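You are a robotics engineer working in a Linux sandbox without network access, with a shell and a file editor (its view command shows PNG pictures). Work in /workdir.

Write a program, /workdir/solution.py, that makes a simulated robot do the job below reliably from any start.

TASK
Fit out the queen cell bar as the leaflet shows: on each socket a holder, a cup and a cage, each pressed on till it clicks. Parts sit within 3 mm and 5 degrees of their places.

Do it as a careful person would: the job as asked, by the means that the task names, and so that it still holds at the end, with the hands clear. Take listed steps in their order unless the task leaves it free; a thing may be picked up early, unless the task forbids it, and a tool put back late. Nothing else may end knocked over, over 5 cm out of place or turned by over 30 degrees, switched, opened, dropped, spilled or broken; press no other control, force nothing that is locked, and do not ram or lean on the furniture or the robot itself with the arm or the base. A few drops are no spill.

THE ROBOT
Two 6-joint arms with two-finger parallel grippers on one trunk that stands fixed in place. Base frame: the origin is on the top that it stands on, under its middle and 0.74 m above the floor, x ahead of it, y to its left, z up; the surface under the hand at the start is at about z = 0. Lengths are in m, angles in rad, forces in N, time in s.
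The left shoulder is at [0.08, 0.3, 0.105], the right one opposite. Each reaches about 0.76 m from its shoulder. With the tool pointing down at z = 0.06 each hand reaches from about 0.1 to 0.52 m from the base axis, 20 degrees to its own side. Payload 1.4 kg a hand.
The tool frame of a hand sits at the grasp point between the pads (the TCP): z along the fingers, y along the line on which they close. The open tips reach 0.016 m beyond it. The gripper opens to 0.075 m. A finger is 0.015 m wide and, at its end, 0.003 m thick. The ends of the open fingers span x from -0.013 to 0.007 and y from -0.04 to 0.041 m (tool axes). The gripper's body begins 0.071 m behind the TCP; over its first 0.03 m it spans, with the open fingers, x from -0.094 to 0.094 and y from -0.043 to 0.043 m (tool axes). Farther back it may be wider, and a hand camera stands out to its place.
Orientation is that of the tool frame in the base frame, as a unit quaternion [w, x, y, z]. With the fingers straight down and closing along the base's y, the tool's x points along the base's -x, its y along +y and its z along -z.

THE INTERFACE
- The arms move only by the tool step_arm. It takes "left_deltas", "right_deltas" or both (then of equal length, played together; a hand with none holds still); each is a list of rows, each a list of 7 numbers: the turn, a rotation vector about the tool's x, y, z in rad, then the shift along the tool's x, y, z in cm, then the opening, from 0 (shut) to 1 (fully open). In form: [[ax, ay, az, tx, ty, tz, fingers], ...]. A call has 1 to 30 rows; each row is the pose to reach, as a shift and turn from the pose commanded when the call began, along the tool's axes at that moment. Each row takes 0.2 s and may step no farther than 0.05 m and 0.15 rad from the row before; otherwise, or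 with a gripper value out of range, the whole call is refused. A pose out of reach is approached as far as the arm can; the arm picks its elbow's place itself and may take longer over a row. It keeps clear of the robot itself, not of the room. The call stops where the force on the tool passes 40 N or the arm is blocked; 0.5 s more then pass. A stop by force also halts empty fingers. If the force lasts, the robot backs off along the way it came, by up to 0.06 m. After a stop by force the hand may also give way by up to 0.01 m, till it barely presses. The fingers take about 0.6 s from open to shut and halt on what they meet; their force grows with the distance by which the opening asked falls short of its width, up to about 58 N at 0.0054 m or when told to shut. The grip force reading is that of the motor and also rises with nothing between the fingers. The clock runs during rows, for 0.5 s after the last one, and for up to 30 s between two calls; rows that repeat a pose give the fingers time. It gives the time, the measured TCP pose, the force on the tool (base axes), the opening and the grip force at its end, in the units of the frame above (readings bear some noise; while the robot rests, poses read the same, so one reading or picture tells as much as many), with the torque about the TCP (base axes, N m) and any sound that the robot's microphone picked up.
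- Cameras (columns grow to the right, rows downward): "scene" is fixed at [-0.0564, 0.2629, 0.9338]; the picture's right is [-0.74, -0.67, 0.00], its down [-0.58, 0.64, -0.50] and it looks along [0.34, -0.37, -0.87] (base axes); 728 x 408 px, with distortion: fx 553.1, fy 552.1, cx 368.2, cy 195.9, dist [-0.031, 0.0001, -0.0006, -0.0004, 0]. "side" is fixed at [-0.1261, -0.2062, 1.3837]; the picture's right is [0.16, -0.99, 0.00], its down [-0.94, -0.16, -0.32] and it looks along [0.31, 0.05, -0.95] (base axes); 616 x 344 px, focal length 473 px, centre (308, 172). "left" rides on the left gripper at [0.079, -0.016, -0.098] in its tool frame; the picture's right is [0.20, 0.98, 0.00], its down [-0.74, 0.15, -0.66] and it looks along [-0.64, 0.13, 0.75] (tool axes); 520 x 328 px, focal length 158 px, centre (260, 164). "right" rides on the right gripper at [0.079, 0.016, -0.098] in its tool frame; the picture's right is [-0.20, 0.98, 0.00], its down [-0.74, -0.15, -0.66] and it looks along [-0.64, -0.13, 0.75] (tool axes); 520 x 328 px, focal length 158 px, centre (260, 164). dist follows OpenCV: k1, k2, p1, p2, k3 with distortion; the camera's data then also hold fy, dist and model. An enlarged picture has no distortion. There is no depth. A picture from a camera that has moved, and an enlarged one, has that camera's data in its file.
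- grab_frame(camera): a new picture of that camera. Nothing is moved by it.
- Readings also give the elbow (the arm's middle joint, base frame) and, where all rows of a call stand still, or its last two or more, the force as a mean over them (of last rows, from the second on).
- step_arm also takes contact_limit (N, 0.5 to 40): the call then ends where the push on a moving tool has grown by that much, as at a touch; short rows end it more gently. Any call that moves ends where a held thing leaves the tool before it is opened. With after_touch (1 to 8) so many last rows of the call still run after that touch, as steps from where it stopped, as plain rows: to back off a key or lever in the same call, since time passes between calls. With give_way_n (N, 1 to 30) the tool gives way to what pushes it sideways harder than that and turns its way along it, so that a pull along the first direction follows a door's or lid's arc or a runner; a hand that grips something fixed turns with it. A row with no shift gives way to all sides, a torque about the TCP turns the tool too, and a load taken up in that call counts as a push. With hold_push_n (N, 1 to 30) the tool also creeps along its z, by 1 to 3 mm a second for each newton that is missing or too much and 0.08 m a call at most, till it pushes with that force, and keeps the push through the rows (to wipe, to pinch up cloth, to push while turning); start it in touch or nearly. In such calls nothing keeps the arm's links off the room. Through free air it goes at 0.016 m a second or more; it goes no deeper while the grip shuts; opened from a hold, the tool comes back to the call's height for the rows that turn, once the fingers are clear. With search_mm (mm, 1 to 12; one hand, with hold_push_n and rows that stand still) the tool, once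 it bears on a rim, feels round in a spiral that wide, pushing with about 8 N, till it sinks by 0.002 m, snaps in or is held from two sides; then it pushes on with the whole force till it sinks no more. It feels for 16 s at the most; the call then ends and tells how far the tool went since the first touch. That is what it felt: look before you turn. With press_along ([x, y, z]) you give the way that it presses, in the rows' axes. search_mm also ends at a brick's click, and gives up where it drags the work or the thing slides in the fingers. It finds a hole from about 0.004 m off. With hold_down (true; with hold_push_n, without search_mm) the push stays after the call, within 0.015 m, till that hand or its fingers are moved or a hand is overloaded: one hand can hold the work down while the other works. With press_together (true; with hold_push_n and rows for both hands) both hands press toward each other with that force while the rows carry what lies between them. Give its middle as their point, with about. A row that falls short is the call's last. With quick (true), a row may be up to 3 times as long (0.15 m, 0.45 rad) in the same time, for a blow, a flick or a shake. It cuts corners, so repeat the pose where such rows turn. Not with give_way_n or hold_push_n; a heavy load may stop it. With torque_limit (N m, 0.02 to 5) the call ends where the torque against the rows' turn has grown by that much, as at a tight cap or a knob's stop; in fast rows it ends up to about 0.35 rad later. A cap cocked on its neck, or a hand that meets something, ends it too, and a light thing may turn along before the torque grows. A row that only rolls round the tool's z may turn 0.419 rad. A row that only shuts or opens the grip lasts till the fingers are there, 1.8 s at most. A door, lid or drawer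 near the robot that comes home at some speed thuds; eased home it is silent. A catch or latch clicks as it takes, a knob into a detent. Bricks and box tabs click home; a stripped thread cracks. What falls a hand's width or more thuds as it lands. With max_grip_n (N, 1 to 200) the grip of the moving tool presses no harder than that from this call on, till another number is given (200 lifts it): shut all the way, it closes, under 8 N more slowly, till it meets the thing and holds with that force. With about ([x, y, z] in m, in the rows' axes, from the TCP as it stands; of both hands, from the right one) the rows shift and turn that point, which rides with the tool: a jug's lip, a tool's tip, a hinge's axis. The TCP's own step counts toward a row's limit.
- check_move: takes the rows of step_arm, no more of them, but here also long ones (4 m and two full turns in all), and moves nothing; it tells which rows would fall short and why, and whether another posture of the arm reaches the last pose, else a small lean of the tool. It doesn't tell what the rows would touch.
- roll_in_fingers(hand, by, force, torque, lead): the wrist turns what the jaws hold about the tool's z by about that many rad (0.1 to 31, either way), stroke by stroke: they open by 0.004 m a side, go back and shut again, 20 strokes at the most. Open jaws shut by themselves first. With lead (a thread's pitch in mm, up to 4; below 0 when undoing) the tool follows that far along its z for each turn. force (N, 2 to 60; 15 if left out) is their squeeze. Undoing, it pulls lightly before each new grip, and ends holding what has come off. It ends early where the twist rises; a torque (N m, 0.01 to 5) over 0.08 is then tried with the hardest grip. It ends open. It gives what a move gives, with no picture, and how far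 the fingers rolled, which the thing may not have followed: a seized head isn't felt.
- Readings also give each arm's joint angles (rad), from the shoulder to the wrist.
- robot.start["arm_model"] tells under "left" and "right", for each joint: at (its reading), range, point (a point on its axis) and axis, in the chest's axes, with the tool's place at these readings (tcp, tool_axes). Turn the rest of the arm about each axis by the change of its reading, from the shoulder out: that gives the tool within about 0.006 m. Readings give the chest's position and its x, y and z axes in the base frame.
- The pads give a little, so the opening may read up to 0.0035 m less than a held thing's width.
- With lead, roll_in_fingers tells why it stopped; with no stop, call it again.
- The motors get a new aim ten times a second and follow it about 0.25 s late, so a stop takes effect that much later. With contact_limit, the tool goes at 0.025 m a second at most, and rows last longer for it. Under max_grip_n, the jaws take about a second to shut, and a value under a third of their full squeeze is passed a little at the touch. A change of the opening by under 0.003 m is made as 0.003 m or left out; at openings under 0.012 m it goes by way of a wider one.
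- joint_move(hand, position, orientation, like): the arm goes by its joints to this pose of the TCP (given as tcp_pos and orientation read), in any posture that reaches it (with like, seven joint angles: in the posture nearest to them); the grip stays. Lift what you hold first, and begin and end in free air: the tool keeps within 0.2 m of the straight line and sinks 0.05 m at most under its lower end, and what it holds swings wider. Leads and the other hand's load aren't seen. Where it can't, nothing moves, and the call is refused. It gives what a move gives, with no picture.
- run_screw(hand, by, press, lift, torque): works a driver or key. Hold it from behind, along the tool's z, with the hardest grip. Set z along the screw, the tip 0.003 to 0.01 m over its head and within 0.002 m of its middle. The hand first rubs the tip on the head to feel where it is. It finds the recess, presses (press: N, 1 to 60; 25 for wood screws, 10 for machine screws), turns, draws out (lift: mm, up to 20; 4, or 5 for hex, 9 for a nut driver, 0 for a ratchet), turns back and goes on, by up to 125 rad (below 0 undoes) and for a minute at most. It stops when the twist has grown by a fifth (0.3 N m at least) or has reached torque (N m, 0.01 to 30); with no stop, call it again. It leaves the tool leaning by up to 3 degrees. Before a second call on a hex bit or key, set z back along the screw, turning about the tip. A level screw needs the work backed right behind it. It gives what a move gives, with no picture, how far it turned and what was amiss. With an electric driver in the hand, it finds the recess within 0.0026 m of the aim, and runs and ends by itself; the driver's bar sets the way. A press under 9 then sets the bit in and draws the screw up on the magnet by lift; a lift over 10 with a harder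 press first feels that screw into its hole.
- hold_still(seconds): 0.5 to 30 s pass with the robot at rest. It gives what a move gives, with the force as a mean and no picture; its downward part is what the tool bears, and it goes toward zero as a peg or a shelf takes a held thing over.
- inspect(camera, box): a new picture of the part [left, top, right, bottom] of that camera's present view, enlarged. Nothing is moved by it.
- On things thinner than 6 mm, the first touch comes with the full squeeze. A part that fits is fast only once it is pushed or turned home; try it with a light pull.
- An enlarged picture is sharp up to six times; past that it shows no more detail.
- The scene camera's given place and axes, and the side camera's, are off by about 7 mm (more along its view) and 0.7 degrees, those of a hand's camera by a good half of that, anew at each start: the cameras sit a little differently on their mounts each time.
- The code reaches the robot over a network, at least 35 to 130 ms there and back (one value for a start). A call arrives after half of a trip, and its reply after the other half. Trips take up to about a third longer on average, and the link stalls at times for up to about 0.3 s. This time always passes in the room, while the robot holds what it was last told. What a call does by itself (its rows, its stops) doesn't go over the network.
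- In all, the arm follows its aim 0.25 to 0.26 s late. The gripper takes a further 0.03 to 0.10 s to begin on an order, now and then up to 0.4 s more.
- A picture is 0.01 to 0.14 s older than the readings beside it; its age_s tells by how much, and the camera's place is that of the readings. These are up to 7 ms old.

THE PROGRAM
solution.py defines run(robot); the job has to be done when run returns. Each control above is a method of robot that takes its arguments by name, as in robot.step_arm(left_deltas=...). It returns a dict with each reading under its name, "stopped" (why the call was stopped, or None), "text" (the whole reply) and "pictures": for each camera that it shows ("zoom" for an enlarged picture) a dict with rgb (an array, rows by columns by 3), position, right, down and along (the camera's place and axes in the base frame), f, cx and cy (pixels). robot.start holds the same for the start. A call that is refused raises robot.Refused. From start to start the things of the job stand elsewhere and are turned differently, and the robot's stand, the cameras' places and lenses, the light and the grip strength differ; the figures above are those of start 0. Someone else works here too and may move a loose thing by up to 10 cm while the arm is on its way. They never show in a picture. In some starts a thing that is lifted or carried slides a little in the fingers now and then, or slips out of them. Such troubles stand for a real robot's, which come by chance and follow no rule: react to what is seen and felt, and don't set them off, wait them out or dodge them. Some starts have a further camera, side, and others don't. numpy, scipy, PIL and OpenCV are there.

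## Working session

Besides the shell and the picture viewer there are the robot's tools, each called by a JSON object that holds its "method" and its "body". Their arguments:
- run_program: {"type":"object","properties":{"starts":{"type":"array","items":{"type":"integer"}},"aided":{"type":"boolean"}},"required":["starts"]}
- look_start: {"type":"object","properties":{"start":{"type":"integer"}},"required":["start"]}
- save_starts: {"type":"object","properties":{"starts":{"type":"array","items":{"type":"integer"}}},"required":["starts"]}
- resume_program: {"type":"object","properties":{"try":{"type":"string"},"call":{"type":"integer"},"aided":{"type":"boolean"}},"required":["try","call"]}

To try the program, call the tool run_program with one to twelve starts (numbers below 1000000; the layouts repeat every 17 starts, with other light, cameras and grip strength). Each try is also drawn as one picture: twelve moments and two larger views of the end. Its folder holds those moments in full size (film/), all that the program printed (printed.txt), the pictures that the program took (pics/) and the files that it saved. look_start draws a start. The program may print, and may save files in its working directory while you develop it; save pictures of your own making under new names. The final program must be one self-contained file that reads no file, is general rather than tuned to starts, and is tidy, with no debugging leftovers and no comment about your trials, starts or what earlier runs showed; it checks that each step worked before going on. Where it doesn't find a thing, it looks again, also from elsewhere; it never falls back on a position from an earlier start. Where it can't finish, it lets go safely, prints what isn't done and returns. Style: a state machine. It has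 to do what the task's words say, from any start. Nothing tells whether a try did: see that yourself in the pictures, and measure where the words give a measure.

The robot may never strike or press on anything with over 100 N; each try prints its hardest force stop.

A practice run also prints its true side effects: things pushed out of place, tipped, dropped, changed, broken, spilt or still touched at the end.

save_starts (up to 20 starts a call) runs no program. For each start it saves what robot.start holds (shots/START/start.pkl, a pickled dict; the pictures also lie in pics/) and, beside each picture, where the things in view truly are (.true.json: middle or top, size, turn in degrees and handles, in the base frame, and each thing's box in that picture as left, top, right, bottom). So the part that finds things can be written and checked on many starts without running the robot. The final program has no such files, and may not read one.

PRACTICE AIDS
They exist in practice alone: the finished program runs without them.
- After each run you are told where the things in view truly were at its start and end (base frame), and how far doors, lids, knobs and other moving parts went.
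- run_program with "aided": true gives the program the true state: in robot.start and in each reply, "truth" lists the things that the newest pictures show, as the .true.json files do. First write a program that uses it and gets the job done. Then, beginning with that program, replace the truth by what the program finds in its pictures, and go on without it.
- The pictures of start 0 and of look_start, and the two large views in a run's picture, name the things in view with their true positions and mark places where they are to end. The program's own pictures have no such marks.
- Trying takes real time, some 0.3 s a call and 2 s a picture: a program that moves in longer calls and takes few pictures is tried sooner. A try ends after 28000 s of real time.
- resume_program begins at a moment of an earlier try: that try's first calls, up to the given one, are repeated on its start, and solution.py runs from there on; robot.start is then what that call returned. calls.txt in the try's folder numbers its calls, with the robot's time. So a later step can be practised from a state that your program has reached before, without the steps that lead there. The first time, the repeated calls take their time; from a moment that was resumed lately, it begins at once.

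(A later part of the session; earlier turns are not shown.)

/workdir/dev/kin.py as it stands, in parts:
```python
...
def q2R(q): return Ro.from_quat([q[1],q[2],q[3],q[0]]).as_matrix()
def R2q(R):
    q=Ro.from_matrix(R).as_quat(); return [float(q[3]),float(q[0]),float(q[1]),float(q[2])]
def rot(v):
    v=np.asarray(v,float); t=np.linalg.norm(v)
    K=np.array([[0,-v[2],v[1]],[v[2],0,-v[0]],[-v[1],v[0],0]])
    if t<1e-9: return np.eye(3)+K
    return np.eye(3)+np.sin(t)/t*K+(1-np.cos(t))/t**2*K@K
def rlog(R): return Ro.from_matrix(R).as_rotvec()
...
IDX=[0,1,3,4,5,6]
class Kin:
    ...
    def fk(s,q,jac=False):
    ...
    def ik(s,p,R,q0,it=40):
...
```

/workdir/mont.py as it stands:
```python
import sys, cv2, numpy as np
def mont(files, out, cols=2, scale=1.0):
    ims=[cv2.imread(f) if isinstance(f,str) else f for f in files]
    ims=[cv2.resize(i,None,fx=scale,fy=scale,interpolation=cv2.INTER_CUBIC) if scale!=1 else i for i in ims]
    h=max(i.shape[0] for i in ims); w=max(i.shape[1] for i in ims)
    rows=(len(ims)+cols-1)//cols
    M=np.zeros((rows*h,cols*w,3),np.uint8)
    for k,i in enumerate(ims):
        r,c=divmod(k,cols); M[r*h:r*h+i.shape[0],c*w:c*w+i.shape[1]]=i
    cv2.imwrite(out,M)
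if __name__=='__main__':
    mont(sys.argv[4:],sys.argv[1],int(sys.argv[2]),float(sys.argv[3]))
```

View /workdir/v/a.png

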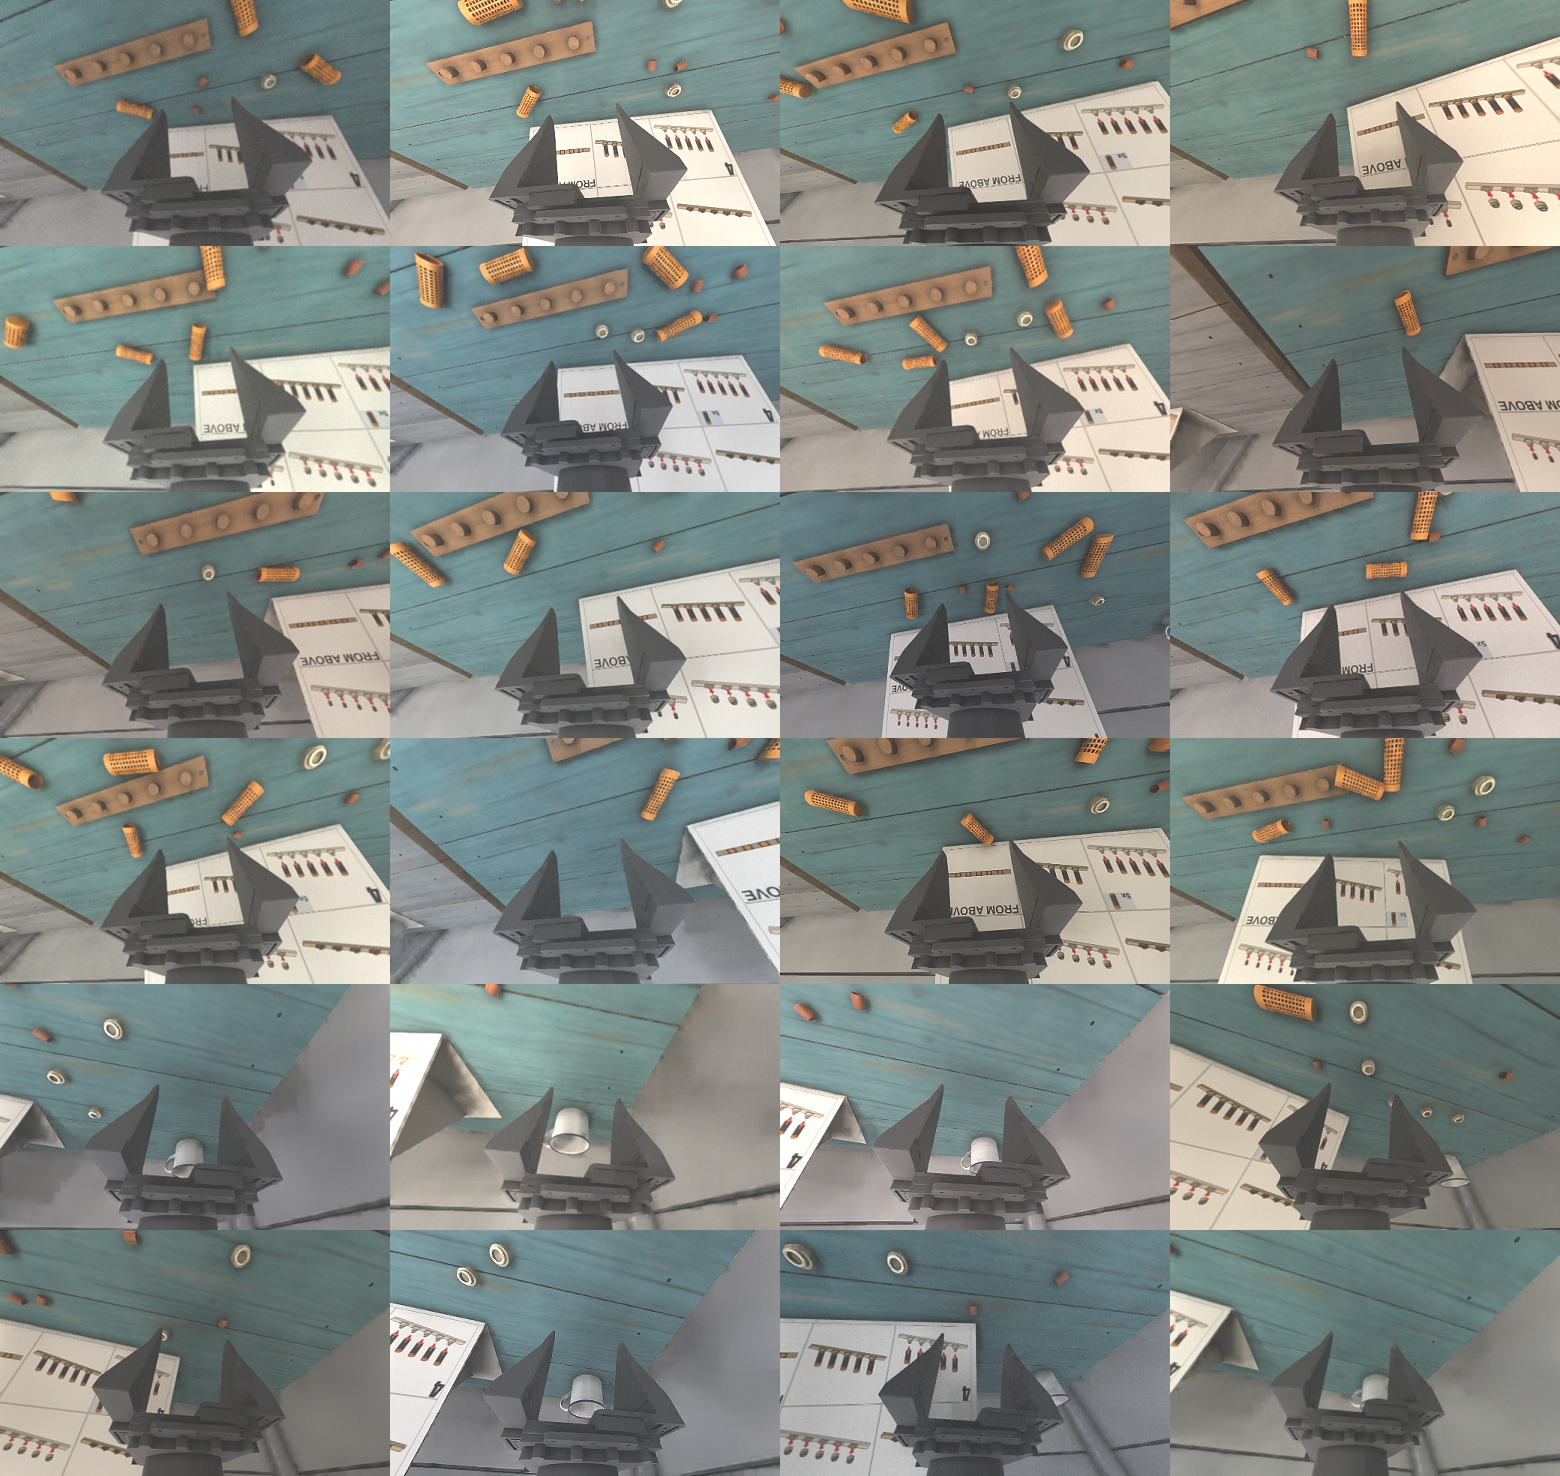

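```bash
cd /workdir; cat > dev/an2.py <<'E'
import sys,pickle,cv2; sys.path.insert(0,'dev')
from kin import *
from scipy.optimize import least_squares
np.set_printoptions(precision=1,suppress=True,linewidth=200)
d=pickle.load(open(sys.argv[1]+'/log.pkl','rb'))
out=[]
def blobs(rgb):
    f=cv2.GaussianBlur(rgb.astype(np.float32),(0,0),0.7)
    ref=np.median(f[270:320,200:320].reshape(-1,3),0); f=f/ref*ref.mean()
    w=(f[...,0]-f[...,1]*.5-f[...,2]*.5)/(f.sum(2)/3+10)
    m=(w>-0.06).astype(np.uint8)
    m=cv2.morphologyEx(m,cv2.MORPH_CLOSE,np.ones((3,3)))
    n,lab,st,ce=cv2.connectedComponentsWithStats(m)
    return np.array([ce[i]+.5 for i in range(1,n) if 25<st[i,4]<5000 and st[i,0]>0 and st[i,1]>0 and st[i,0]+st[i,2]<520]).reshape(-1,2)
for L in d['log']:
    h=L['hand'];pic=L['pic'];Rc=np.array([pic['right'],pic['down'],pic['along']]).T;c=pic['position']
    X=np.array([t['centre'] for t in L['truth'] if t['name'] in('cup holder','queen cell cup','cell cage')])
    B=blobs(pic['rgb'])
    if len(B)<5: continue
    def proj(x,X):
        P=(X-c-x[:3])@(rot(x[3:])@Rc); return P[:,:2]/np.maximum(P[:,2:],1e-3)*pic['f']+[pic['cx'],pic['cy']]
    x=np.zeros(6)
    for th in(22,12,6,3):
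        dd=np.linalg.norm(proj(x,X)[:,None]-B[None],axis=2); j=dd.argmin(1); k=dd.min(1)<th
        if k.sum()<5: break
        s=least_squares(lambda x:np.r_[(proj(x,X[k])-B[j[k]]).ravel(),x[:3]*20],x,loss='cauchy',f_scale=th/4);x=s.x
    if k.sum()<6: continue
    K=Kin(d['model'][h],np.array(d['chest']));q2=np.array(L['r2'][h+'_joint angles'])[IDX];p,R,J,_=K.fk(q2,True)
    dp=s.x[:3]+rot(s.x[3:])@(p-c)-(p-c)
    if len(out)%2==0: print(h[0],k.sum(),'res %.2f'%(np.median(abs(s.fun))),'dcam',s.x[:3]*1000,'drot',np.degrees(s.x[3:]),'tool',np.degrees(R.T@s.x[3:]),'dtcp',dp*1000,'dq',np.degrees(np.linalg.solve(J,np.r_[dp,s.x[3:]])))
    out.append(dict(h=h,q=q2,qc=L['q'],X=X[k],U=B[j[k]],c=c,Rc=Rc,x=x))
pickle.dump((out,d['model'],d['chest']),open(sys.argv[1]+'/corr.pkl','wb'))
E
python3 dev/an2.py runs/004_start9; python3 dev/an2.py runs/004_start6
```

```text
r 9 res 0.26 dcam [ 9.1 -1.2 -8.9] drot [-5.1 -1.2  1. ] tool [ 5.2  0.6 -0.9] dtcp [10.9 -8.6 -9.1] dq [ 0.1  2.8 -1.3  1.   4.6 -1.2]
r 6 res 0.19 dcam [ 9.  10.4  2.9] drot [-3.4  2.1  1.4] tool [-1.   3.8 -1.4] dtcp [ 3.7  5.4 -2.5] dq [ 2.7  2.7 -2.1  1.5  3.3  1.3]
r 9 res 0.24 dcam [ 6.5  1.6 -1.5] drot [-4.6 -0.2 -0. ] tool [ 3.3  2.9 -1.2] dtcp [ 6.7 -4.1 -5.2] dq [ 1.   2.8 -1.8  1.1  4.1 -0.3]
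r 7 res 0.13 dcam [6.6 9.2 0.5] drot [-3.1  1.7  1.1] tool [-0.7  3.5 -1.1] dtcp [ 2.3  4.6 -4.3] dq [ 3.6  1.8  0.1 -0.3  3.2  2.5]
r 7 res 0.26 dcam [ 7.5 -1.5 -3.6] drot [-3.   2.1  1.4] tool [ 3.1  1.8 -1.4] dtcp [ 4.6 -4.8 -5. ] dq [ 1.2  2.7 -1.   0.2  3.1 -0.1]
r 6 res 0.11 dcam [6.4 5.7 3.3] drot [-4.   0.9  1. ] tool [ 0.4  4.  -1.1] dtcp [ 3.7 -0.5 -1.8] dq [ 1.6  2.4 -1.9  1.5  3.6  0.5]
r 7 res 0.17 dcam [ 8.3  3.3 -1. ] drot [-4.   0.6  0.9] tool [ 2.9  2.8 -0.9] dtcp [ 6.8 -2.4 -3.9] dq [ 1.1  2.9 -2.5  1.3  3.6  0.2]
r 8 res 0.20 dcam [10.6  2.7 -0.2] drot [-4.2  0.5  1.1] tool [ 2.2  3.7 -1.1] dtcp [ 8.7 -3.5 -4.4] dq [ 0.9  3.4 -2.1  0.9  3.6 -0.2]
r 6 res 0.20 dcam [ 6.4 10.2  0.6] drot [-4.1  1.1  1.2] tool [-0.7  4.2 -1.2] dtcp [ 2.9  3.4 -5. ] dq [ 4.5  2.1  0.5 -0.9  3.9  3.3]
r 7 res 0.22 dcam [ 6.4 11.  -6.7] drot [-1.3  3.4 -0.5] tool [-1.8  3.1  0.8] dtcp [  5.9   9.7 -14.1] dq [ 5.3  1.9  0.8 -2.5  5.1  4.5]
r 8 res 0.14 dcam [ 6.9  3.1 -0.2] drot [-3.7  1.   0.9] tool [ 2.4  3.  -0.9] dtcp [ 4.7 -2.3 -3.4] dq [ 1.5  2.2 -1.2  0.5  3.5  0.6]
r 6 res 0.12 dcam [ 7.7  2.6 -2.6] drot [-4.9 -2.9  1.1] tool [ 4.1  3.9 -1.1] dtcp [11.4 -5.3 -6.3] dq [ 0.7  2.7 -0.5  0.3  5.1 -0.4]
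l 8 res 0.20 dcam [ -4.9   1.  -11. ] drot [-0.5 -2.6 -2.1] tool [ 0.8 -0.8  3.2] dtcp [-0.1 -2.2 -8.3] dq [ 0.5 -0.6  2.4 -3.3 -0.3 -1.9]
l 6 res 0.12 dcam [-1.7  6.2 -9.8] drot [-0.5 -0.9 -2.9] tool [ 0.8 -0.7  2.9] dtcp [ 1.6  1.5 -9. ] dq [-0.2 -0.6  2.5 -2.9 -0.3 -3.1]
l 11 res 0.13 dcam [ 5.6 -2.  -9. ] drot [ 0.1 -0.1 -2.6] tool [-0.1  0.1  2.6] dtcp [ 2.4 -3.4 -9.1] dq [ 0.6  0.4  1.7 -2.1  0.1 -2. ]
l 6 res 0.09 dcam [  1.2  -4.5 -12.2] drot [-0.1 -2.1 -2.1] tool [-1.   0.1  2.8] dtcp [ -0.4  -5.6 -11.1] dq [ 1.3  0.1  2.  -2.9  1.3 -1.3]
l 9 res 0.22 dcam [  0.9   3.3 -13. ] drot [ 0.1 -0.6 -2.9] tool [ 0.1 -0.1  2.9] dtcp [  2.2  -0.7 -12.2] dq [-0.1  0.2  2.4 -2.8  0.1 -3. ]
l 6 res 0.16 dcam [  3.6  -1.  -11. ] drot [ 0.2 -0.5 -2.7] tool [-0.6 -0.1  2.7] dtcp [  1.4  -2.9 -10.7] dq [ 1.   0.3  2.1 -2.8  0.5 -1.7]
l 8 res 0.21 dcam [  3.9   5.  -10. ] drot [-0.5  0.1 -2.5] tool [0.5 0.  2.5] dtcp [  3.7   0.6 -10.2] dq [-0.4  0.5  1.7 -2.3 -0.5 -2.9]
l 6 res 0.10 dcam [  3.4   4.6 -11.8] drot [-0.7 -0.5 -2.5] tool [ 0.4 -0.7  2.5] dtcp [  3.    0.1 -10.8] dq [-0.2 -0.2  2.5 -3.1 -0.2 -2.7]
l 8 res 0.21 dcam [  1.2   4.4 -11.1] drot [-0.3 -0.5 -2.7] tool [ 0.2 -0.5  2.7] dtcp [  1.9  -0.  -10.2] dq [ 0.1 -0.1  2.3 -2.8  0.1 -2.6]
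l 7 res 0.18 dcam [ 3.5  5.5 -9.2] drot [-0.8 -0.  -2.7] tool [ 0.9 -0.2  2.7] dtcp [ 3.6  0.2 -9.1] dq [-0.4  0.3  1.7 -2.4 -0.8 -3.1]
l 8 res 0.33 dcam [ 3.9  6.  -8.9] drot [-0.5  0.  -2.5] tool [0.6 0.1 2.5] dtcp [ 4.7  1.6 -9.1] dq [-0.6  0.5  1.5 -2.2 -0.5 -3.1]
l 7 res 0.13 dcam [  2.6   4.7 -10.6] drot [-0.7 -0.5 -2.6] tool [ 0.4 -0.8  2.6] dtcp [ 2.7  0.  -9.7] dq [-0.  -0.3  2.3 -2.5 -0.7 -2.6]
l 9 res 0.21 dcam [  4.7   4.  -10.5] drot [-0.5 -0.2 -2.4] tool [ 0.4 -0.3  2.4] dtcp [  4.4  -0.1 -10.2] dq [-0.3  0.4  1.7 -2.5 -0.2 -2.7]
r 7 res 0.12 dcam [ 2.  -5.9 -4.4] drot [ 0.6 -1.3  2.5] tool [-0.2 -1.4 -2.5] dtcp [ 3.6 -1.2 -2.4] dq [-0.3 -0.6  0.8 -1.5 -0.5 -2.8]
r 6 res 0.17 dcam [ 5.4 -1.1 -2.2] drot [ 0.  -0.5  2.5] tool [ 0.1 -0.  -2.5] dtcp [ 5.   2.2 -1.6] dq [ 0.1  1.3 -1.1 -0.2  0.1 -2.4]
r 6 res 0.15 dcam [-4.9 -5.  -7.3] drot [-0.3 -2.5  2.4] tool [-0.7 -0.9 -3.3] dtcp [-1.6 -1.3 -3.1] dq [ 0.2 -1.2  1.9 -2.   0.2 -2.7]
r 11 res 0.19 dcam [ 5.9  0.9 -6.8] drot [ 0.5 -2.1  2.8] tool [ 1.8 -1.2 -2.8] dtcp [ 6.   3.8 -4.6] dq [ 0.7 -1.1  1.7 -2.7 -0.6 -2. ]
r 6 res 0.14 dcam [ 4.1 -0.8  9.7] drot [-1.5 -1.1  2.2] tool [ 0.7 -0.6 -2.7] dtcp [2.  1.4 9.3] dq [ 0.8 -0.2 -1.3  0.7  0.4 -2.2]
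r 7 res 0.12 dcam [-1.1 -4.  -7.8] drot [ 1.2 -2.1  2.4] tool [ 0.  -1.3 -3.1] dtcp [ 1.1  0.3 -5. ] dq [ 0.4 -0.8  1.6 -2.3  0.4 -2.1]
r 7 res 0.13 dcam [ 4.7 -2.2 -3.3] drot [ 0.6 -1.1  2.2] tool [ 0.5 -1.1 -2.2] dtcp [ 4.5  1.2 -1.6] dq [ 0.1 -0.3  0.5 -1.4 -0.1 -2.1]
r 7 res 0.13 dcam [ 2.7 -4.1 -3.4] drot [ 0.4 -1.   2.7] tool [-0.2 -1.2 -2.7] dtcp [ 4.1  0.6 -1.8] dq [ 0.2 -0.2  0.4 -1.4 -0.1 -2.5]
r 8 res 0.20 dcam [ 0.  -5.5 -2.6] drot [ 0.8 -0.7  2.9] tool [-0.8 -0.6 -2.9] dtcp [ 2.  -0.2 -1.8] dq [-0.1 -0.3  0.7 -1.3 -0.6 -2.9]
r 6 res 0.23 dcam [ -5.2  -6.6 -11.5] drot [ 0.9 -3.5  2.4] tool [ 1.3 -3.4 -2.3] dtcp [-0.7 -1.9 -6.2] dq [-0.2 -3.9  5.2 -5.  -0.4 -2.6]
r 9 res 0.10 dcam [ 3.2  0.6 -4.9] drot [ 0.6 -1.2  2.5] tool [ 0.7 -1.  -2.6] dtcp [ 2.4  3.8 -3.2] dq [ 0.9 -0.2  0.7 -1.7  0.5 -1.6]
l 7 res 0.24 dcam [ 3.9  0.9 -5.5] drot [0.4 1.1 2.3] tool [-0.6  0.6 -2.4] dtcp [ 3.2  5.1 -7.3] dq [-0.9 -0.3  2.2 -1.  -0.1  1.5]
l 6 res 0.12 dcam [ 0.6  0.2 -5.2] drot [1.  1.2 1.8] tool [-0.1  0.1 -2.4] dtcp [-0.9  3.2 -6.3] dq [-0.5 -0.6  2.3 -1.2  0.   1.7]
l 7 res 0.11 dcam [ 4.8  2.  -5. ] drot [-0.5  1.3  1.8] tool [-0.2  0.6 -2.2] dtcp [ 2.6  4.3 -7.2] dq [-2.2  0.1  1.6 -1.  -1.2  0.1]
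```

```bash
cd /workdir; cat > dev/an3.py <<'E'
import sys,pickle,cv2; sys.path.insert(0,'dev')
from kin import *
from scipy.optimize import least_squares
np.set_printoptions(precision=2,suppress=True,linewidth=200)
out,model,chest=pickle.load(open(sys.argv[1]+'/corr.pkl','rb'))
for h in('right','left'):
    O=[o for o in out if o['h']==h]; K=Kin(model[h],np.array(chest))
    if len(O)<6: continue
    for o in O:
        p,R,J,P=K.fk(o['q'],True); o['m']=(R.T@(o['c']-p),R.T@o['Rc'])
        g=np.array([0,0,-9.8]); A=J[3:].T
        coms=[(P[1]+P[2])/2,(P[2]+P[3])/2,P[4],P[5]+0.04*R[:,2]];ms=[1.4,1.,.8,.7];first=[1,2,3,5]
        o['tau']=np.array([sum(m*A[j]@np.cross(c-P[j],g) for c,m,f in zip(coms,ms,first) if f>=j) for j in range(6)])
    def res(x,mode):
        r=[]
        for o in O:
            q=o['q']+x[:6]
            if mode>=1: q=q+x[12:18]*o['tau']
            if mode>=2: q=q+x[18:24]*np.sign(o['qc']-o['q'])
            p,R=K.fk(q); c=p+R@(o['m'][0]+x[6:9]); Rc=R@rot(x[9:12])@o['m'][1]
            if mode>=3: c=c+x[24:27]
            P=(o['X']-c)@Rc; r.append((P[:,:2]/P[:,2:]*158*(1+x[27]*(mode>=3))+[260,164]-o['U']).ravel())
        return np.concatenate(r+[x[:6]/.05*.4,x[6:9]/.004*.4,x[9:12]/.008*.4,x[12:18]/.02*.4,x[18:]/.01*.4])
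    for mode in range(4):
        s=least_squares(res,np.zeros(28),args=(mode,),loss='cauchy',f_scale=.7); x=s.x
        print(h,len(O),mode,'cost %.1f med %.2f'%(s.cost,np.median(abs(s.fun[:-28]))),'off',np.degrees(x[:6]),'cam',x[6:9]*1000,np.degrees(x[9:12]),'\n      sag',np.degrees(x[12:18]),'bl',np.degrees(x[18:24]),x[24:]*1000)
E
python3 dev/an3.py runs/004_start9; python3 dev/an3.py runs/004_start6
```

```text
right 23 0 cost 135.7 med 1.23 off [ 0.37  1.72 -0.28  1.21  3.   -0.45] cam [-7.31 -0.03 -1.98] [ 0.83 -0.05 -0.14] 
      sag [0. 0. 0. 0. 0. 0.] bl [0. 0. 0. 0. 0. 0.] [0. 0. 0. 0.]
right 23 1 cost 118.8 med 0.86 off [ 0.34  3.66 -7.57  3.09  3.13 -0.41] cam [-5.24  1.04  5.66] [ 0.87 -0.5  -0.14] 
      sag [-0.   -0.24  0.99 -0.55 -1.22 -0.  ] bl [0. 0. 0. 0. 0. 0.] [0. 0. 0. 0.]
right 23 2 cost 112.5 med 0.78 off [ 0.34  3.42 -8.33  3.91  3.11 -0.58] cam [-5.31  0.6   7.68] [ 0.76 -0.51 -0.14] 
      sag [-0.   -0.23  1.1  -1.53 -0.91 -0.  ] bl [-0.06  0.22  0.16 -0.35  0.02 -0.06] [0. 0. 0. 0.]
right 23 3 cost 48.4 med 0.46 off [ 0.89 -1.14  1.88  3.86  3.35 -0.22] cam [-2.99  1.32  0.32] [ 0.45 -0.31 -0.03] 
      sag [-0.    0.09 -0.41  0.55  0.17 -0.  ] bl [-0.06 -0.07 -0.01 -0.15 -0.1  -0.02] [17.52  4.77 -9.42  9.14]
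left 27 0 cost 68.1 med 0.53 off [-0.33  0.41  0.14 -0.48 -0.36 -2.82] cam [-2.09  0.25  7.09] [0.25 0.01 0.11] 
      sag [0. 0. 0. 0. 0. 0.] bl [0. 0. 0. 0. 0. 0.] [0. 0. 0. 0.]
left 27 1 cost 62.8 med 0.49 off [-0.28 -0.04 -1.49 -0.35 -0.25 -2.75] cam [-2.2   0.4   8.44] [0.34 0.02 0.15] 
      sag [ 0.    0.04  0.28  0.31  0.49 -0.  ] bl [0. 0. 0. 0. 0. 0.] [0. 0. 0. 0.]
left 27 2 cost 49.1 med 0.37 off [-0.38 -0.26 -3.08  0.26 -0.36 -2.89] cam [-2.12  0.15 10.73] [ 0.31 -0.    0.18] 
      sag [ 0.    0.06  0.5  -0.    0.94 -0.  ] bl [-0.11  0.03  0.05 -0.09 -0.06 -0.08] [0. 0. 0. 0.]
left 27 3 cost 44.4 med 0.37 off [-0.28 -0.87 -1.41 -0.12 -0.3  -2.96] cam [-0.92  0.18  8.54] [ 0.36 -0.06  0.08] 
      sag [0.   0.09 0.31 0.22 0.65 0.  ] bl [-0.13  0.03  0.04 -0.08 -0.07 -0.09] [ 1.79 -1.36 -0.46  5.76]
right 22 0 cost 56.4 med 0.49 off [ 0.14  0.34  0.56 -1.45 -0.52 -2.51] cam [ 0.23 -0.66 -2.21] [ 0.37 -0.23 -0.01] 
      sag [0. 0. 0. 0. 0. 0.] bl [0. 0. 0. 0. 0. 0.] [0. 0. 0. 0.]
right 22 1 cost 52.3 med 0.47 off [ 0.19 -0.47  0.93 -1.34 -0.39 -2.48] cam [-0.24 -0.85 -0.73] [ 0.25 -0.16 -0.02] 
      sag [-0.    0.1  -0.09  0.33  0.73  0.  ] bl [0. 0. 0. 0. 0. 0.] [0. 0. 0. 0.]
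right 22 2 cost 44.6 med 0.39 off [ 0.17 -0.36  0.16 -1.19 -0.47 -2.48] cam [-0.45 -1.05 -0.39] [ 0.25 -0.1  -0.03] 
      sag [ 0.    0.07  0.05 -0.01  0.6   0.  ] bl [-0.12 -0.06 -0.04 -0.07 -0.08 -0.04] [0. 0. 0. 0.]
right 22 3 cost 42.8 med 0.40 off [-0.02 -0.47  1.25 -1.09 -0.36 -2.66] cam [ 1.09 -1.62 -1.19] [ 0.16 -0.21  0.  ] 
      sag [ 0.    0.08 -0.18  0.28  0.41  0.  ] bl [-0.11 -0.08 -0.05 -0.07 -0.08 -0.02] [-0.11  2.2  -1.15  4.29]
left 6 0 cost 12.2 med 0.39 off [-0.73  1.14 -0.91  0.71 -1.44  1.61] cam [-1.39  6.05  3.45] [-0.78 -0.26 -0.13] 
      sag [0. 0. 0. 0. 0. 0.] bl [0. 0. 0. 0. 0. 0.] [0. 0. 0. 0.]
left 6 1 cost 11.4 med 0.29 off [-0.69 -0.01 -3.99  0.92 -1.27  1.69] cam [-2.87  5.42  5.12] [-0.62 -0.07 -0.12] 
      sag [ 0.    0.06  0.65 -0.31  0.88  0.  ] bl [0. 0. 0. 0. 0. 0.] [0. 0. 0. 0.]
left 6 2 cost 8.2 med 0.24 off [-0.61 -0.33 -0.58  0.04 -1.51  1.49] cam [-3.58  3.51  4.74] [-0.69 -0.59 -0.1 ] 
      sag [-0.   -0.    0.31 -0.25  0.09 -0.  ] bl [-0.04  0.22 -0.03  0.19 -0.21  0.05] [0. 0. 0. 0.]
left 6 3 cost 6.5 med 0.23 off [-0.29  0.22  1.17 -0.59 -1.32  1.88] cam [-4.29  5.23  8.29] [-0.43 -0.44 -0.13] 
      sag [ 0.   -0.01  0.    0.53  0.63 -0.  ] bl [-0.07  0.17 -0.06  0.13 -0.2   0.07] [  2.9    0.76   5.35 -14.28]
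```

```bash
cd /workdir; cat dev/kin.py > solution.py; cat >> solution.py <<'E'
import pickle,cv2
def run(robot):
    st=robot.start; hand='right'
    K=Kin(st['arm_model'][hand],np.array(st['chest position']))
    cam=st['pictures']['scene']; Rc=np.array([cam['right'],cam['down'],cam['along']]).T
    def shot(name,p,R,half,cen,axes):
        q1,ok=K.ik(p,R,K.at); print(name,ok,q1)
        for i in range(2): r=robot.joint_move(hand=hand,position=list(map(float,p)),orientation=R2q(R),like=list(map(float,np.insert(q1,2,0))))
        r=robot.hold_still(seconds=1)
        p=np.array(r['right_tcp_pos']);R=q2R(r['right_orientation'])
        for k,(half,cen) in enumerate(((half,cen),(0.03,[0,0,-0.005]))):
            P=(p+R@cen-cam['position'])@Rc; u=P[:2]/P[2]*cam['f']+[cam['cx'],cam['cy']]; h=half/P[2]*cam['f']
            z=robot.inspect(camera='scene',box=[int(max(0,u[0]-h)),int(max(0,u[1]-h)),int(u[0]+h),int(u[1]+h)])['pictures']['zoom']
            im=cv2.resize(z['rgb'][:,:,::-1],None,fx=1.5,fy=1.5)
            im=cv2.convertScaleAbs(im,alpha=1.5,beta=-30)
            def pr(X):
                P=(p+R@X-z['position'])@Rc; return tuple(int(v) for v in (P[:2]/P[2]*z['f']+[z['cx'],z['cy']])*1.5)
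            st_=0.02 if k==0 else 0.005
            for a in np.arange(-10,11)*st_:
                for b in np.arange(-14,5)*st_:
                    X=np.zeros(3);X[axes]=a;X[2]=b
                    cv2.circle(im,pr(X),2 if (abs(a)>1e-6 and abs(b)>1e-6) else 3,(0,255,255) if (abs(a)>1e-6 and abs(b)>1e-6) else (0,0,255),-1)
            cv2.imwrite(f'{name}{k}.png',im)
    p=np.array([.27,-.2,.07])
    v=p+[0,0,.07]-cam['position'];v/=np.linalg.norm(v)
    y=v;z=np.array([0,0,-1.]);z-=y*(z@y);z/=np.linalg.norm(z);R=np.array([np.cross(y,z),y,z]).T
    robot.step_arm(right_deltas=[[0,0,0,0,0,0,0.0]])
    shot('side',p,R,.15,[-.02,0,-.11],0)
    robot.step_arm(right_deltas=[[0,0,0,0,0,0,0.3]])
    shot('front',p,R@rot([0,0,-1.57]),.15,[0,0,-.11],1)
E
```

```text
(no output)
```

{"method": "run_program", "body": {"starts": [14]}}

```text
start 14: the program ran to its end; ended at 11 s after 12 calls; force stops 0; side effects: none; picture: runs/005_start14/film.png
truly, at the start (base frame, m): cup holder middle [0.345, 0.191, 0.008], turned -62.0 degrees; queen cell cup middle [0.281, -0.003, 0.006], turned -86.0 degrees; cell cage middle [0.179, -0.26, 0.012], turned 79.0 degrees; cup holder middle [0.292, 0.037, 0.008], turned 136.0 degrees; queen cell cup middle [0.336, 0.42, 0.006], turned -36.0 degrees; cell cage middle [0.22, -0.338, 0.012], turned -86.0 degrees; cup holder middle [0.268, 0.227, 0.008], turned -116.0 degrees; queen cell cup middle [0.348, -0.08, 0.006], turned 96.0 degrees; cell cage middle [0.388, -0.176, 0.012], turned -118.0 degrees; cup holder middle [0.126, -0.192, 0.008], turned 153.0 degrees; queen cell cup middle [0.397, 0.295, 0.006], turned -167.0 degrees; cell cage middle [0.346, -0.026, 0.012], turned 71.0 degrees; cup holder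 middle [0.352, 0.077, 0.008], turned 174.0 degrees; queen cell cup middle [0.243, -0.053, 0.006], turned -7.0 degrees; cell cage middle [0.292, -0.16, 0.019], turned 79.0 degrees; leaflet middle [0.535, 0.099, 0.133], turned -86.0 degrees
truly, at the end (base frame, m): cup holder middle [0.345, 0.191, 0.008], turned -62.0 degrees; queen cell cup middle [0.281, -0.003, 0.006], turned -86.0 degrees; cell cage middle [0.179, -0.26, 0.012], turned 79.0 degrees; cup holder middle [0.292, 0.037, 0.008], turned 136.0 degrees; queen cell cup middle [0.336, 0.42, 0.006], turned -36.0 degrees; cell cage middle [0.22, -0.338, 0.012], turned -86.0 degrees; cup holder middle [0.268, 0.227, 0.008], turned -116.0 degrees; queen cell cup middle [0.348, -0.08, 0.006], turned 96.0 degrees; cell cage middle [0.388, -0.176, 0.012], turned -118.0 degrees; cup holder middle [0.126, -0.192, 0.008], turned 153.0 degrees; queen cell cup middle [0.397, 0.295, 0.006], turned -167.0 degrees; cell cage middle [0.346, -0.026, 0.012], turned 71.0 degrees; cup holder middle [0.352, 0.077, 0.008], turned 174.0 degrees; queen cell cup middle [0.243, -0.053, 0.006], turned -7.0 degrees; cell cage middle [0.292, -0.16, 0.019], turned 79.0 degrees; leaflet middle [0.535, 0.099, 0.133], turned -86.0 degrees
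side True [0.53379018 0.18786909 1.88393333 1.26333257 1.84756879 0.62236889]
front True [ 0.73747812  0.19265056  1.94171653  1.25267357  1.80305206 -0.74220526]
```

```bash
cd /workdir; R=$(ls -d runs/*_start14|tail -1); python3 mont.py v/a.png 2 0.9 $R/{side0,side1,front0,front1}.png
```

```text
(no output)
```

View /workdir/v/a.png

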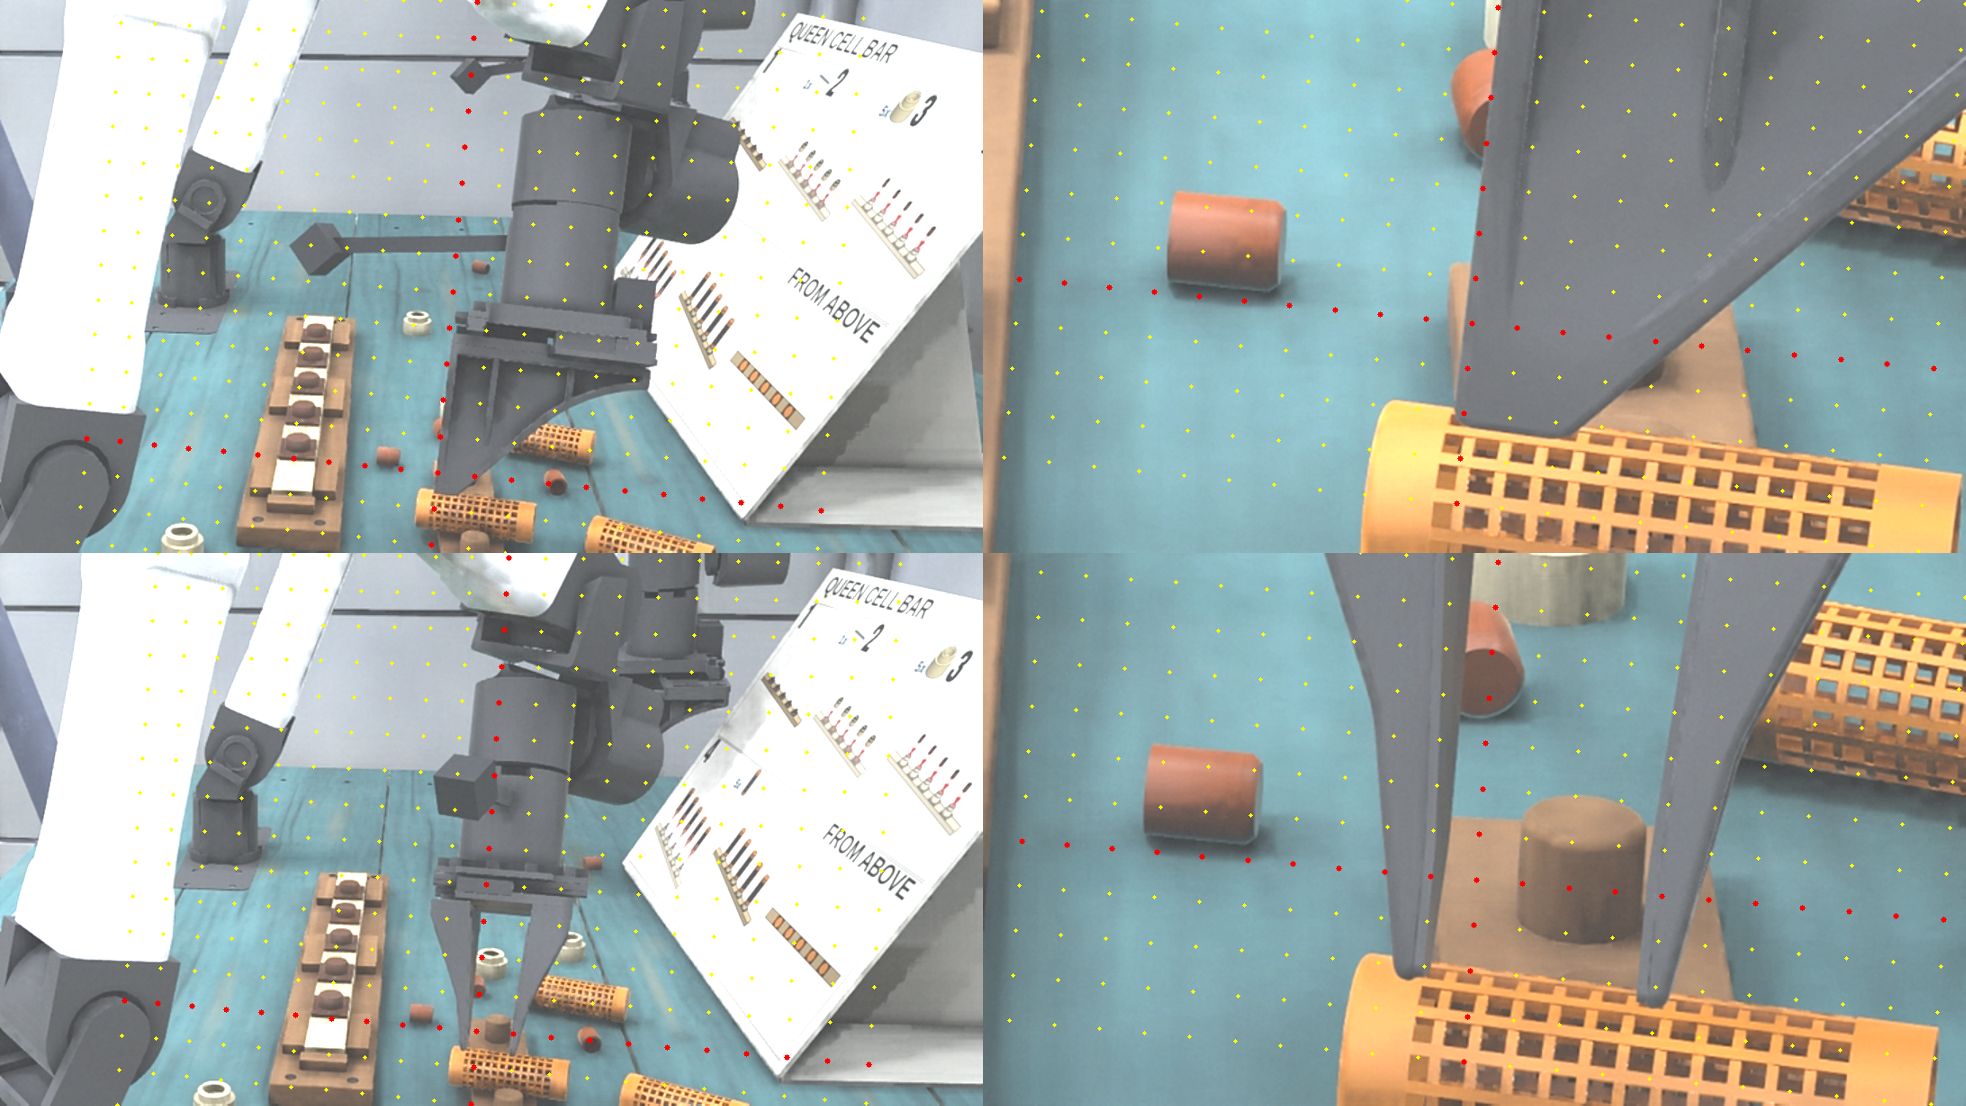

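```bash
cd /workdir
cat > dev/an4.py <<'E'
import sys,pickle; sys.path.insert(0,'dev')
from kin import *
np.set_printoptions(precision=3,suppress=True,linewidth=200)
for f in('004_start9','004_start6'):
  d=pickle.load(open('runs/'+f+'/log.pkl','rb'))
  for hand in('right','left'):
    A=[];b=[];E=[];S=[];qp=None
    for L in d['log']:
        h=L['hand']
        if h!=hand: continue
        K=Kin(d['model'][h],np.array(d['chest']))
        q2=np.array(L['r2'][h+'_joint angles'])[IDX];p,R,J,_=K.fk(q2,True)
        w=np.r_[L['r2'][h+'_mean force'],L['r2'][h+'_wrist_torque']]; e=L['q']-q2
        A.append(np.linalg.inv(J.T)*e);b.append(w)
        if qp is not None: E.append(e);S.append(np.sign(L['q']-qp)*(abs(L['q']-qp)>.06))
        qp=q2
    A=np.array(A);b=np.array(b);E=np.array(E);S=np.array(S)
    W=np.r_[1,1,1,10,10,10]
    k=np.linalg.lstsq((A*W[None,:,None]).reshape(-1,6),(b*W).ravel(),rcond=None)[0]
    print(hand,'k',k,'res',(b-A@k).std(0),'sig',b.std(0))
    print('   up',np.array([E[S[:,j]>0,j].mean() for j in range(6)])*1e3,np.array([E[S[:,j]>0,j].std() for j in range(6)])*1e3)
    print('   dn',np.array([E[S[:,j]<0,j].mean() for j in range(6)])*1e3,np.array([E[S[:,j]<0,j].std() for j in range(6)])*1e3)
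E
python3 dev/an4.py
cat dev/kin.py > solution.py; cat >> solution.py <<'E'
import pickle,cv2
def run(robot):
    st=robot.start; hand='right'
    K=Kin(st['arm_model'][hand],np.array(st['chest position']))
    q0,ok=K.ik(np.array([.25,-.17,.1]),rot([0,0,.5])@D,K.at)
    log=[]
    def go(q,mode):
        p,R=K.fk(q)
        if mode==0: r=robot.joint_move(hand=hand,position=list(map(float,p)),orientation=R2q(R),like=list(map(float,np.insert(q,2,0))))
        else:
            p0,R0=K.fk(log[-1][0]); row=[*map(float,rlog(R0.T@R)),*map(float,R0.T@(p-p0)*100),1]
            r=robot.step_arm(right_deltas=[row]*3)
        log.append((q.copy(),r))
    go(q0,0);go(q0,0)
    for mode in(0,1):
        q=q0.copy()
        for s in [1]*12+[-1]*22+[1]*10:
            q=q+s*0.003; go(q,mode)
    pickle.dump(dict(log=log,model=st['arm_model'],chest=st['chest position']),open('log.pkl','wb'))
E
```

```text
right k [ -4.27   13.703 -23.597  -0.303  -4.434  -4.052] res [3.372 2.031 1.342 0.105 0.19  0.069] sig [4.096 2.449 2.909 0.074 0.069 0.064]
   up [ 1.129 12.531 15.578 11.479 15.15  11.761] [3.512 3.991 2.372 1.566 3.369 1.616]
   dn [ -2.455 -10.962 -18.777 -13.637 -13.055 -11.642] [3.324 6.462 2.488 3.306 2.721 2.256]
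left k [-10.475  -0.055 -12.487  -2.892  -5.18   -2.883] res [3.028 2.555 2.06  0.164 0.154 0.078] sig [3.72  3.146 2.977 0.077 0.068 0.067]
   up [ 0.981 13.414 15.667 10.844 11.889 14.265] [4.691 3.196 2.09  2.702 3.657 2.312]
   dn [ -0.12   -8.692 -18.41  -14.027 -13.731 -12.717] [3.062 8.524 4.623 5.959 4.409 2.099]
right k [ -8.227   7.378 -18.04   -2.284  -4.27   -3.998] res [3.023 1.83  1.541 0.104 0.171 0.07 ] sig [3.67  2.187 2.724 0.071 0.064 0.072]
   up [ 1.324 11.152 13.803  9.884 13.931 13.139] [2.688 3.357 2.735 1.736 3.896 1.994]
   dn [ -1.249  -8.791 -18.592 -14.161 -13.636 -12.524] [3.717 5.376 2.634 3.795 2.706 2.278]
left k [ -7.919  -1.792 -11.33   -2.734  -5.339  -3.194] res [3.018 2.449 2.    0.164 0.135 0.081] sig [3.651 3.072 2.784 0.076 0.068 0.07 ]
   up [-1.024 14.146 13.118 10.329 12.502 13.441] [3.149 3.069 2.043 2.67  3.465 1.861]
   dn [ -1.124  -8.075 -18.212 -11.638 -14.584 -14.177] [3.113 8.037 2.62  6.987 3.683 2.165]
```

{"method": "run_program", "body": {"starts": [9]}}

```text
start 9: the program ran to its end; ended at 95 s after 90 calls; force stops 0; side effects: none; picture: runs/006_start9/film.png
truly, at the start (base frame, m): cup holder middle [0.334, -0.079, 0.008], turned -80.0 degrees; queen cell cup middle [0.18, 0.191, 0.006], turned -173.0 degrees; cell cage middle [0.285, -0.242, 0.011], turned 166.0 degrees; cup holder middle [0.436, -0.033, 0.008], turned 59.0 degrees; queen cell cup middle [0.157, -0.028, 0.006], turned -114.0 degrees; cell cage middle [0.441, -0.189, 0.012], turned -14.0 degrees; cup holder middle [0.293, -0.131, 0.008], turned 67.0 degrees; queen cell cup middle [0.224, 0.12, 0.006], turned -59.0 degrees; cell cage middle [0.227, -0.379, 0.012], turned 150.0 degrees; cup holder middle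 [0.366, 0.11, 0.008], turned 123.0 degrees; queen cell cup middle [0.308, 0.27, 0.006], turned -93.0 degrees; cell cage middle [0.447, -0.405, 0.012], turned 141.0 degrees; cup holder middle [0.413, -0.283, 0.008], turned -152.0 degrees; queen cell cup middle [0.359, -0.132, 0.006], turned 107.0 degrees; cell cage middle [0.236, -0.526, 0.012], turned 148.0 degrees; cell bar middle [0.235, -0.13, 0.024], turned -90.0 degrees
truly, at the end (base frame, m): cup holder middle [0.334, -0.079, 0.008], turned -80.0 degrees; queen cell cup middle [0.18, 0.191, 0.006], turned -173.0 degrees; cell cage middle [0.285, -0.242, 0.011], turned 166.0 degrees; cup holder middle [0.436, -0.033, 0.008], turned 59.0 degrees; queen cell cup middle [0.157, -0.028, 0.006], turned -114.0 degrees; cell cage middle [0.441, -0.189, 0.012], turned -14.0 degrees; cup holder middle [0.293, -0.131, 0.008], turned 67.0 degrees; queen cell cup middle [0.224, 0.12, 0.006], turned -59.0 degrees; cell cage middle [0.227, -0.379, 0.012], turned 150.0 degrees; cup holder middle [0.366, 0.11, 0.008], turned 123.0 degrees; queen cell cup middle [0.308, 0.27, 0.006], turned -93.0 degrees; cell cage middle [0.447, -0.405, 0.012], turned 141.0 degrees; cup holder middle [0.413, -0.283, 0.008], turned -152.0 degrees; queen cell cup middle [0.359, -0.132, 0.006], turned 107.0 degrees; cell cage middle [0.236, -0.526, 0.012], turned 148.0 degrees; cell bar middle [0.235, -0.13, 0.024], turned -90.0 degrees
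```

```bash
cd /workdir; R=$(ls -d runs/*_start9|tail -1); python3 - $R <<'E'
import sys,pickle; sys.path.insert(0,'dev')
from kin import *
d=pickle.load(open(sys.argv[1]+'/log.pkl','rb'))
q0=d['log'][0][0]
C=np.array([l[0]-q0 for l in d['log']]);Q=np.array([np.array(l[1]['right_joint angles'])[IDX]-q0 for l in d['log']])
print(' '.join('%3d'%round(v*1e3) for v in C[:,0]))
for j in range(6): print(' '.join('%3d'%round(v*1e3) for v in Q[:,j]))
print(np.diff([l[1]['time_s'] for l in d['log']])[[3,4,5,60,61]])
E
```

```text
  0   0   3   6   9  12  15  18  21  24  27  30  33  36  33  30  27  24  21  18  15  12   9   6   3   0  -3  -6  -9 -12 -15 -18 -21 -24 -27 -30 -27 -24 -21 -18 -15 -12  -9  -6  -3   0   3   6   9  12  15  18  21  24  27  30  33  36  33  30  27  24  21  18  15  12   9   6   3   0  -3  -6  -9 -12 -15 -18 -21 -24 -27 -30 -27 -24 -21 -18 -15 -12  -9  -6  -3   0
 -5  -1   1   1   1   2   2  15  15  16  20  20  23  27  27  27  27  23  23  22  20  16  16  15  13   9   6   2   1   1  -6  -8 -17 -17 -19 -20 -20 -20 -20 -19 -15 -15 -13 -13 -13 -10  -6  -3  -3   6   6   9  13  16  22  25  25  30  30  27  29  25  23  23  22  22  18  15  15   8   8   4   4   1  -6  -6 -12 -15 -15 -20 -20 -19 -19 -17 -17 -17 -13 -13 -10  -8
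 11  11  11  11  11  11  11  11  11  11  14  14  19  25  25  25  25  25  25  25  25  25  25  25  25  23  18  16  12  11   2   2   0  -3  -3  -9 -10 -10 -10 -10 -10 -10  -9 -10 -10  -9  -9  -5  -3  -3  -2   0   7  11  11  18  19  19  21  21  19  21  21  19  21  21  19  19  19  19  14  14   9   7   4   4  -2  -3  -3  -5 -10 -10 -10 -10 -10 -10 -10 -10 -10 -10
-16 -16 -11  -9  -2  -2   0   3   3   9  10  16  21  21  21  21  21  21  21  21  21  19  19  19  19  17  14  14  10   7   5  -4  -5  -5 -12 -12 -12 -12 -12 -12 -12 -12 -12 -11 -11 -11 -11  -9  -5   2   2   3   5  12  12  16  23  24  24  24  24  24  24  24  23  23  23  21  21  19  16  12  10   9   7  -2  -4  -5 -12 -12 -12 -12 -12 -12 -12 -12 -12 -12 -12 -11
 34  13  11  13  13  14  14  14  14  16  16  16  20  27  28  28  28  28  27  27  25  23  20  14  14  14   7   4   2   0  -6  -6  -8 -12 -12 -15 -19 -19 -19 -19 -19 -17 -17 -17 -13 -12  -5  -1   0   0   6   7   9  16  16  21  23  23  27  25  25  25  25  23  25  25  21  14  13   9   6   6   2   0  -6  -6  -8 -12 -12 -19 -20 -20 -20 -19 -19 -19 -17 -10 -10 -10
-14 -12 -12  -9  -7  -2   0   7   9  14  14  16  19  22  22  22  22  21  21  21  21  17  17  17  16   9   9   7   2   2  -2  -4 -12 -16 -18 -19 -19 -19 -19 -18 -18 -18 -18 -18 -18 -14  -7  -7  -5   2   2   2   7  10  16  19  19  22  24  22  22  22  22  22  22  21  19  17  16   9   9   2   2   2  -4  -4 -11 -12 -16 -19 -19 -19 -19 -18 -19 -18 -18 -18 -14 -11
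-11 -11 -11  -7  -5   0   0   7  12  12  14  17  19  22  22  22  22  22  22  22  21  21  21  21  14  10   9   7   0  -2  -4  -7  -9 -16 -18 -18 -18 -16 -18 -16 -16 -16 -16 -14 -16 -14  -4  -4  -4   2   2   3  14  14  17  21  21  26  24  24  24  24  22  22  22  22  21  21  17  12  12   2   2   2  -4  -4  -9  -9 -12 -19 -21 -19 -19 -19 -19 -19 -19 -14 -12 -12
[0.9 0.8 0.8 1.3 1.3]
```

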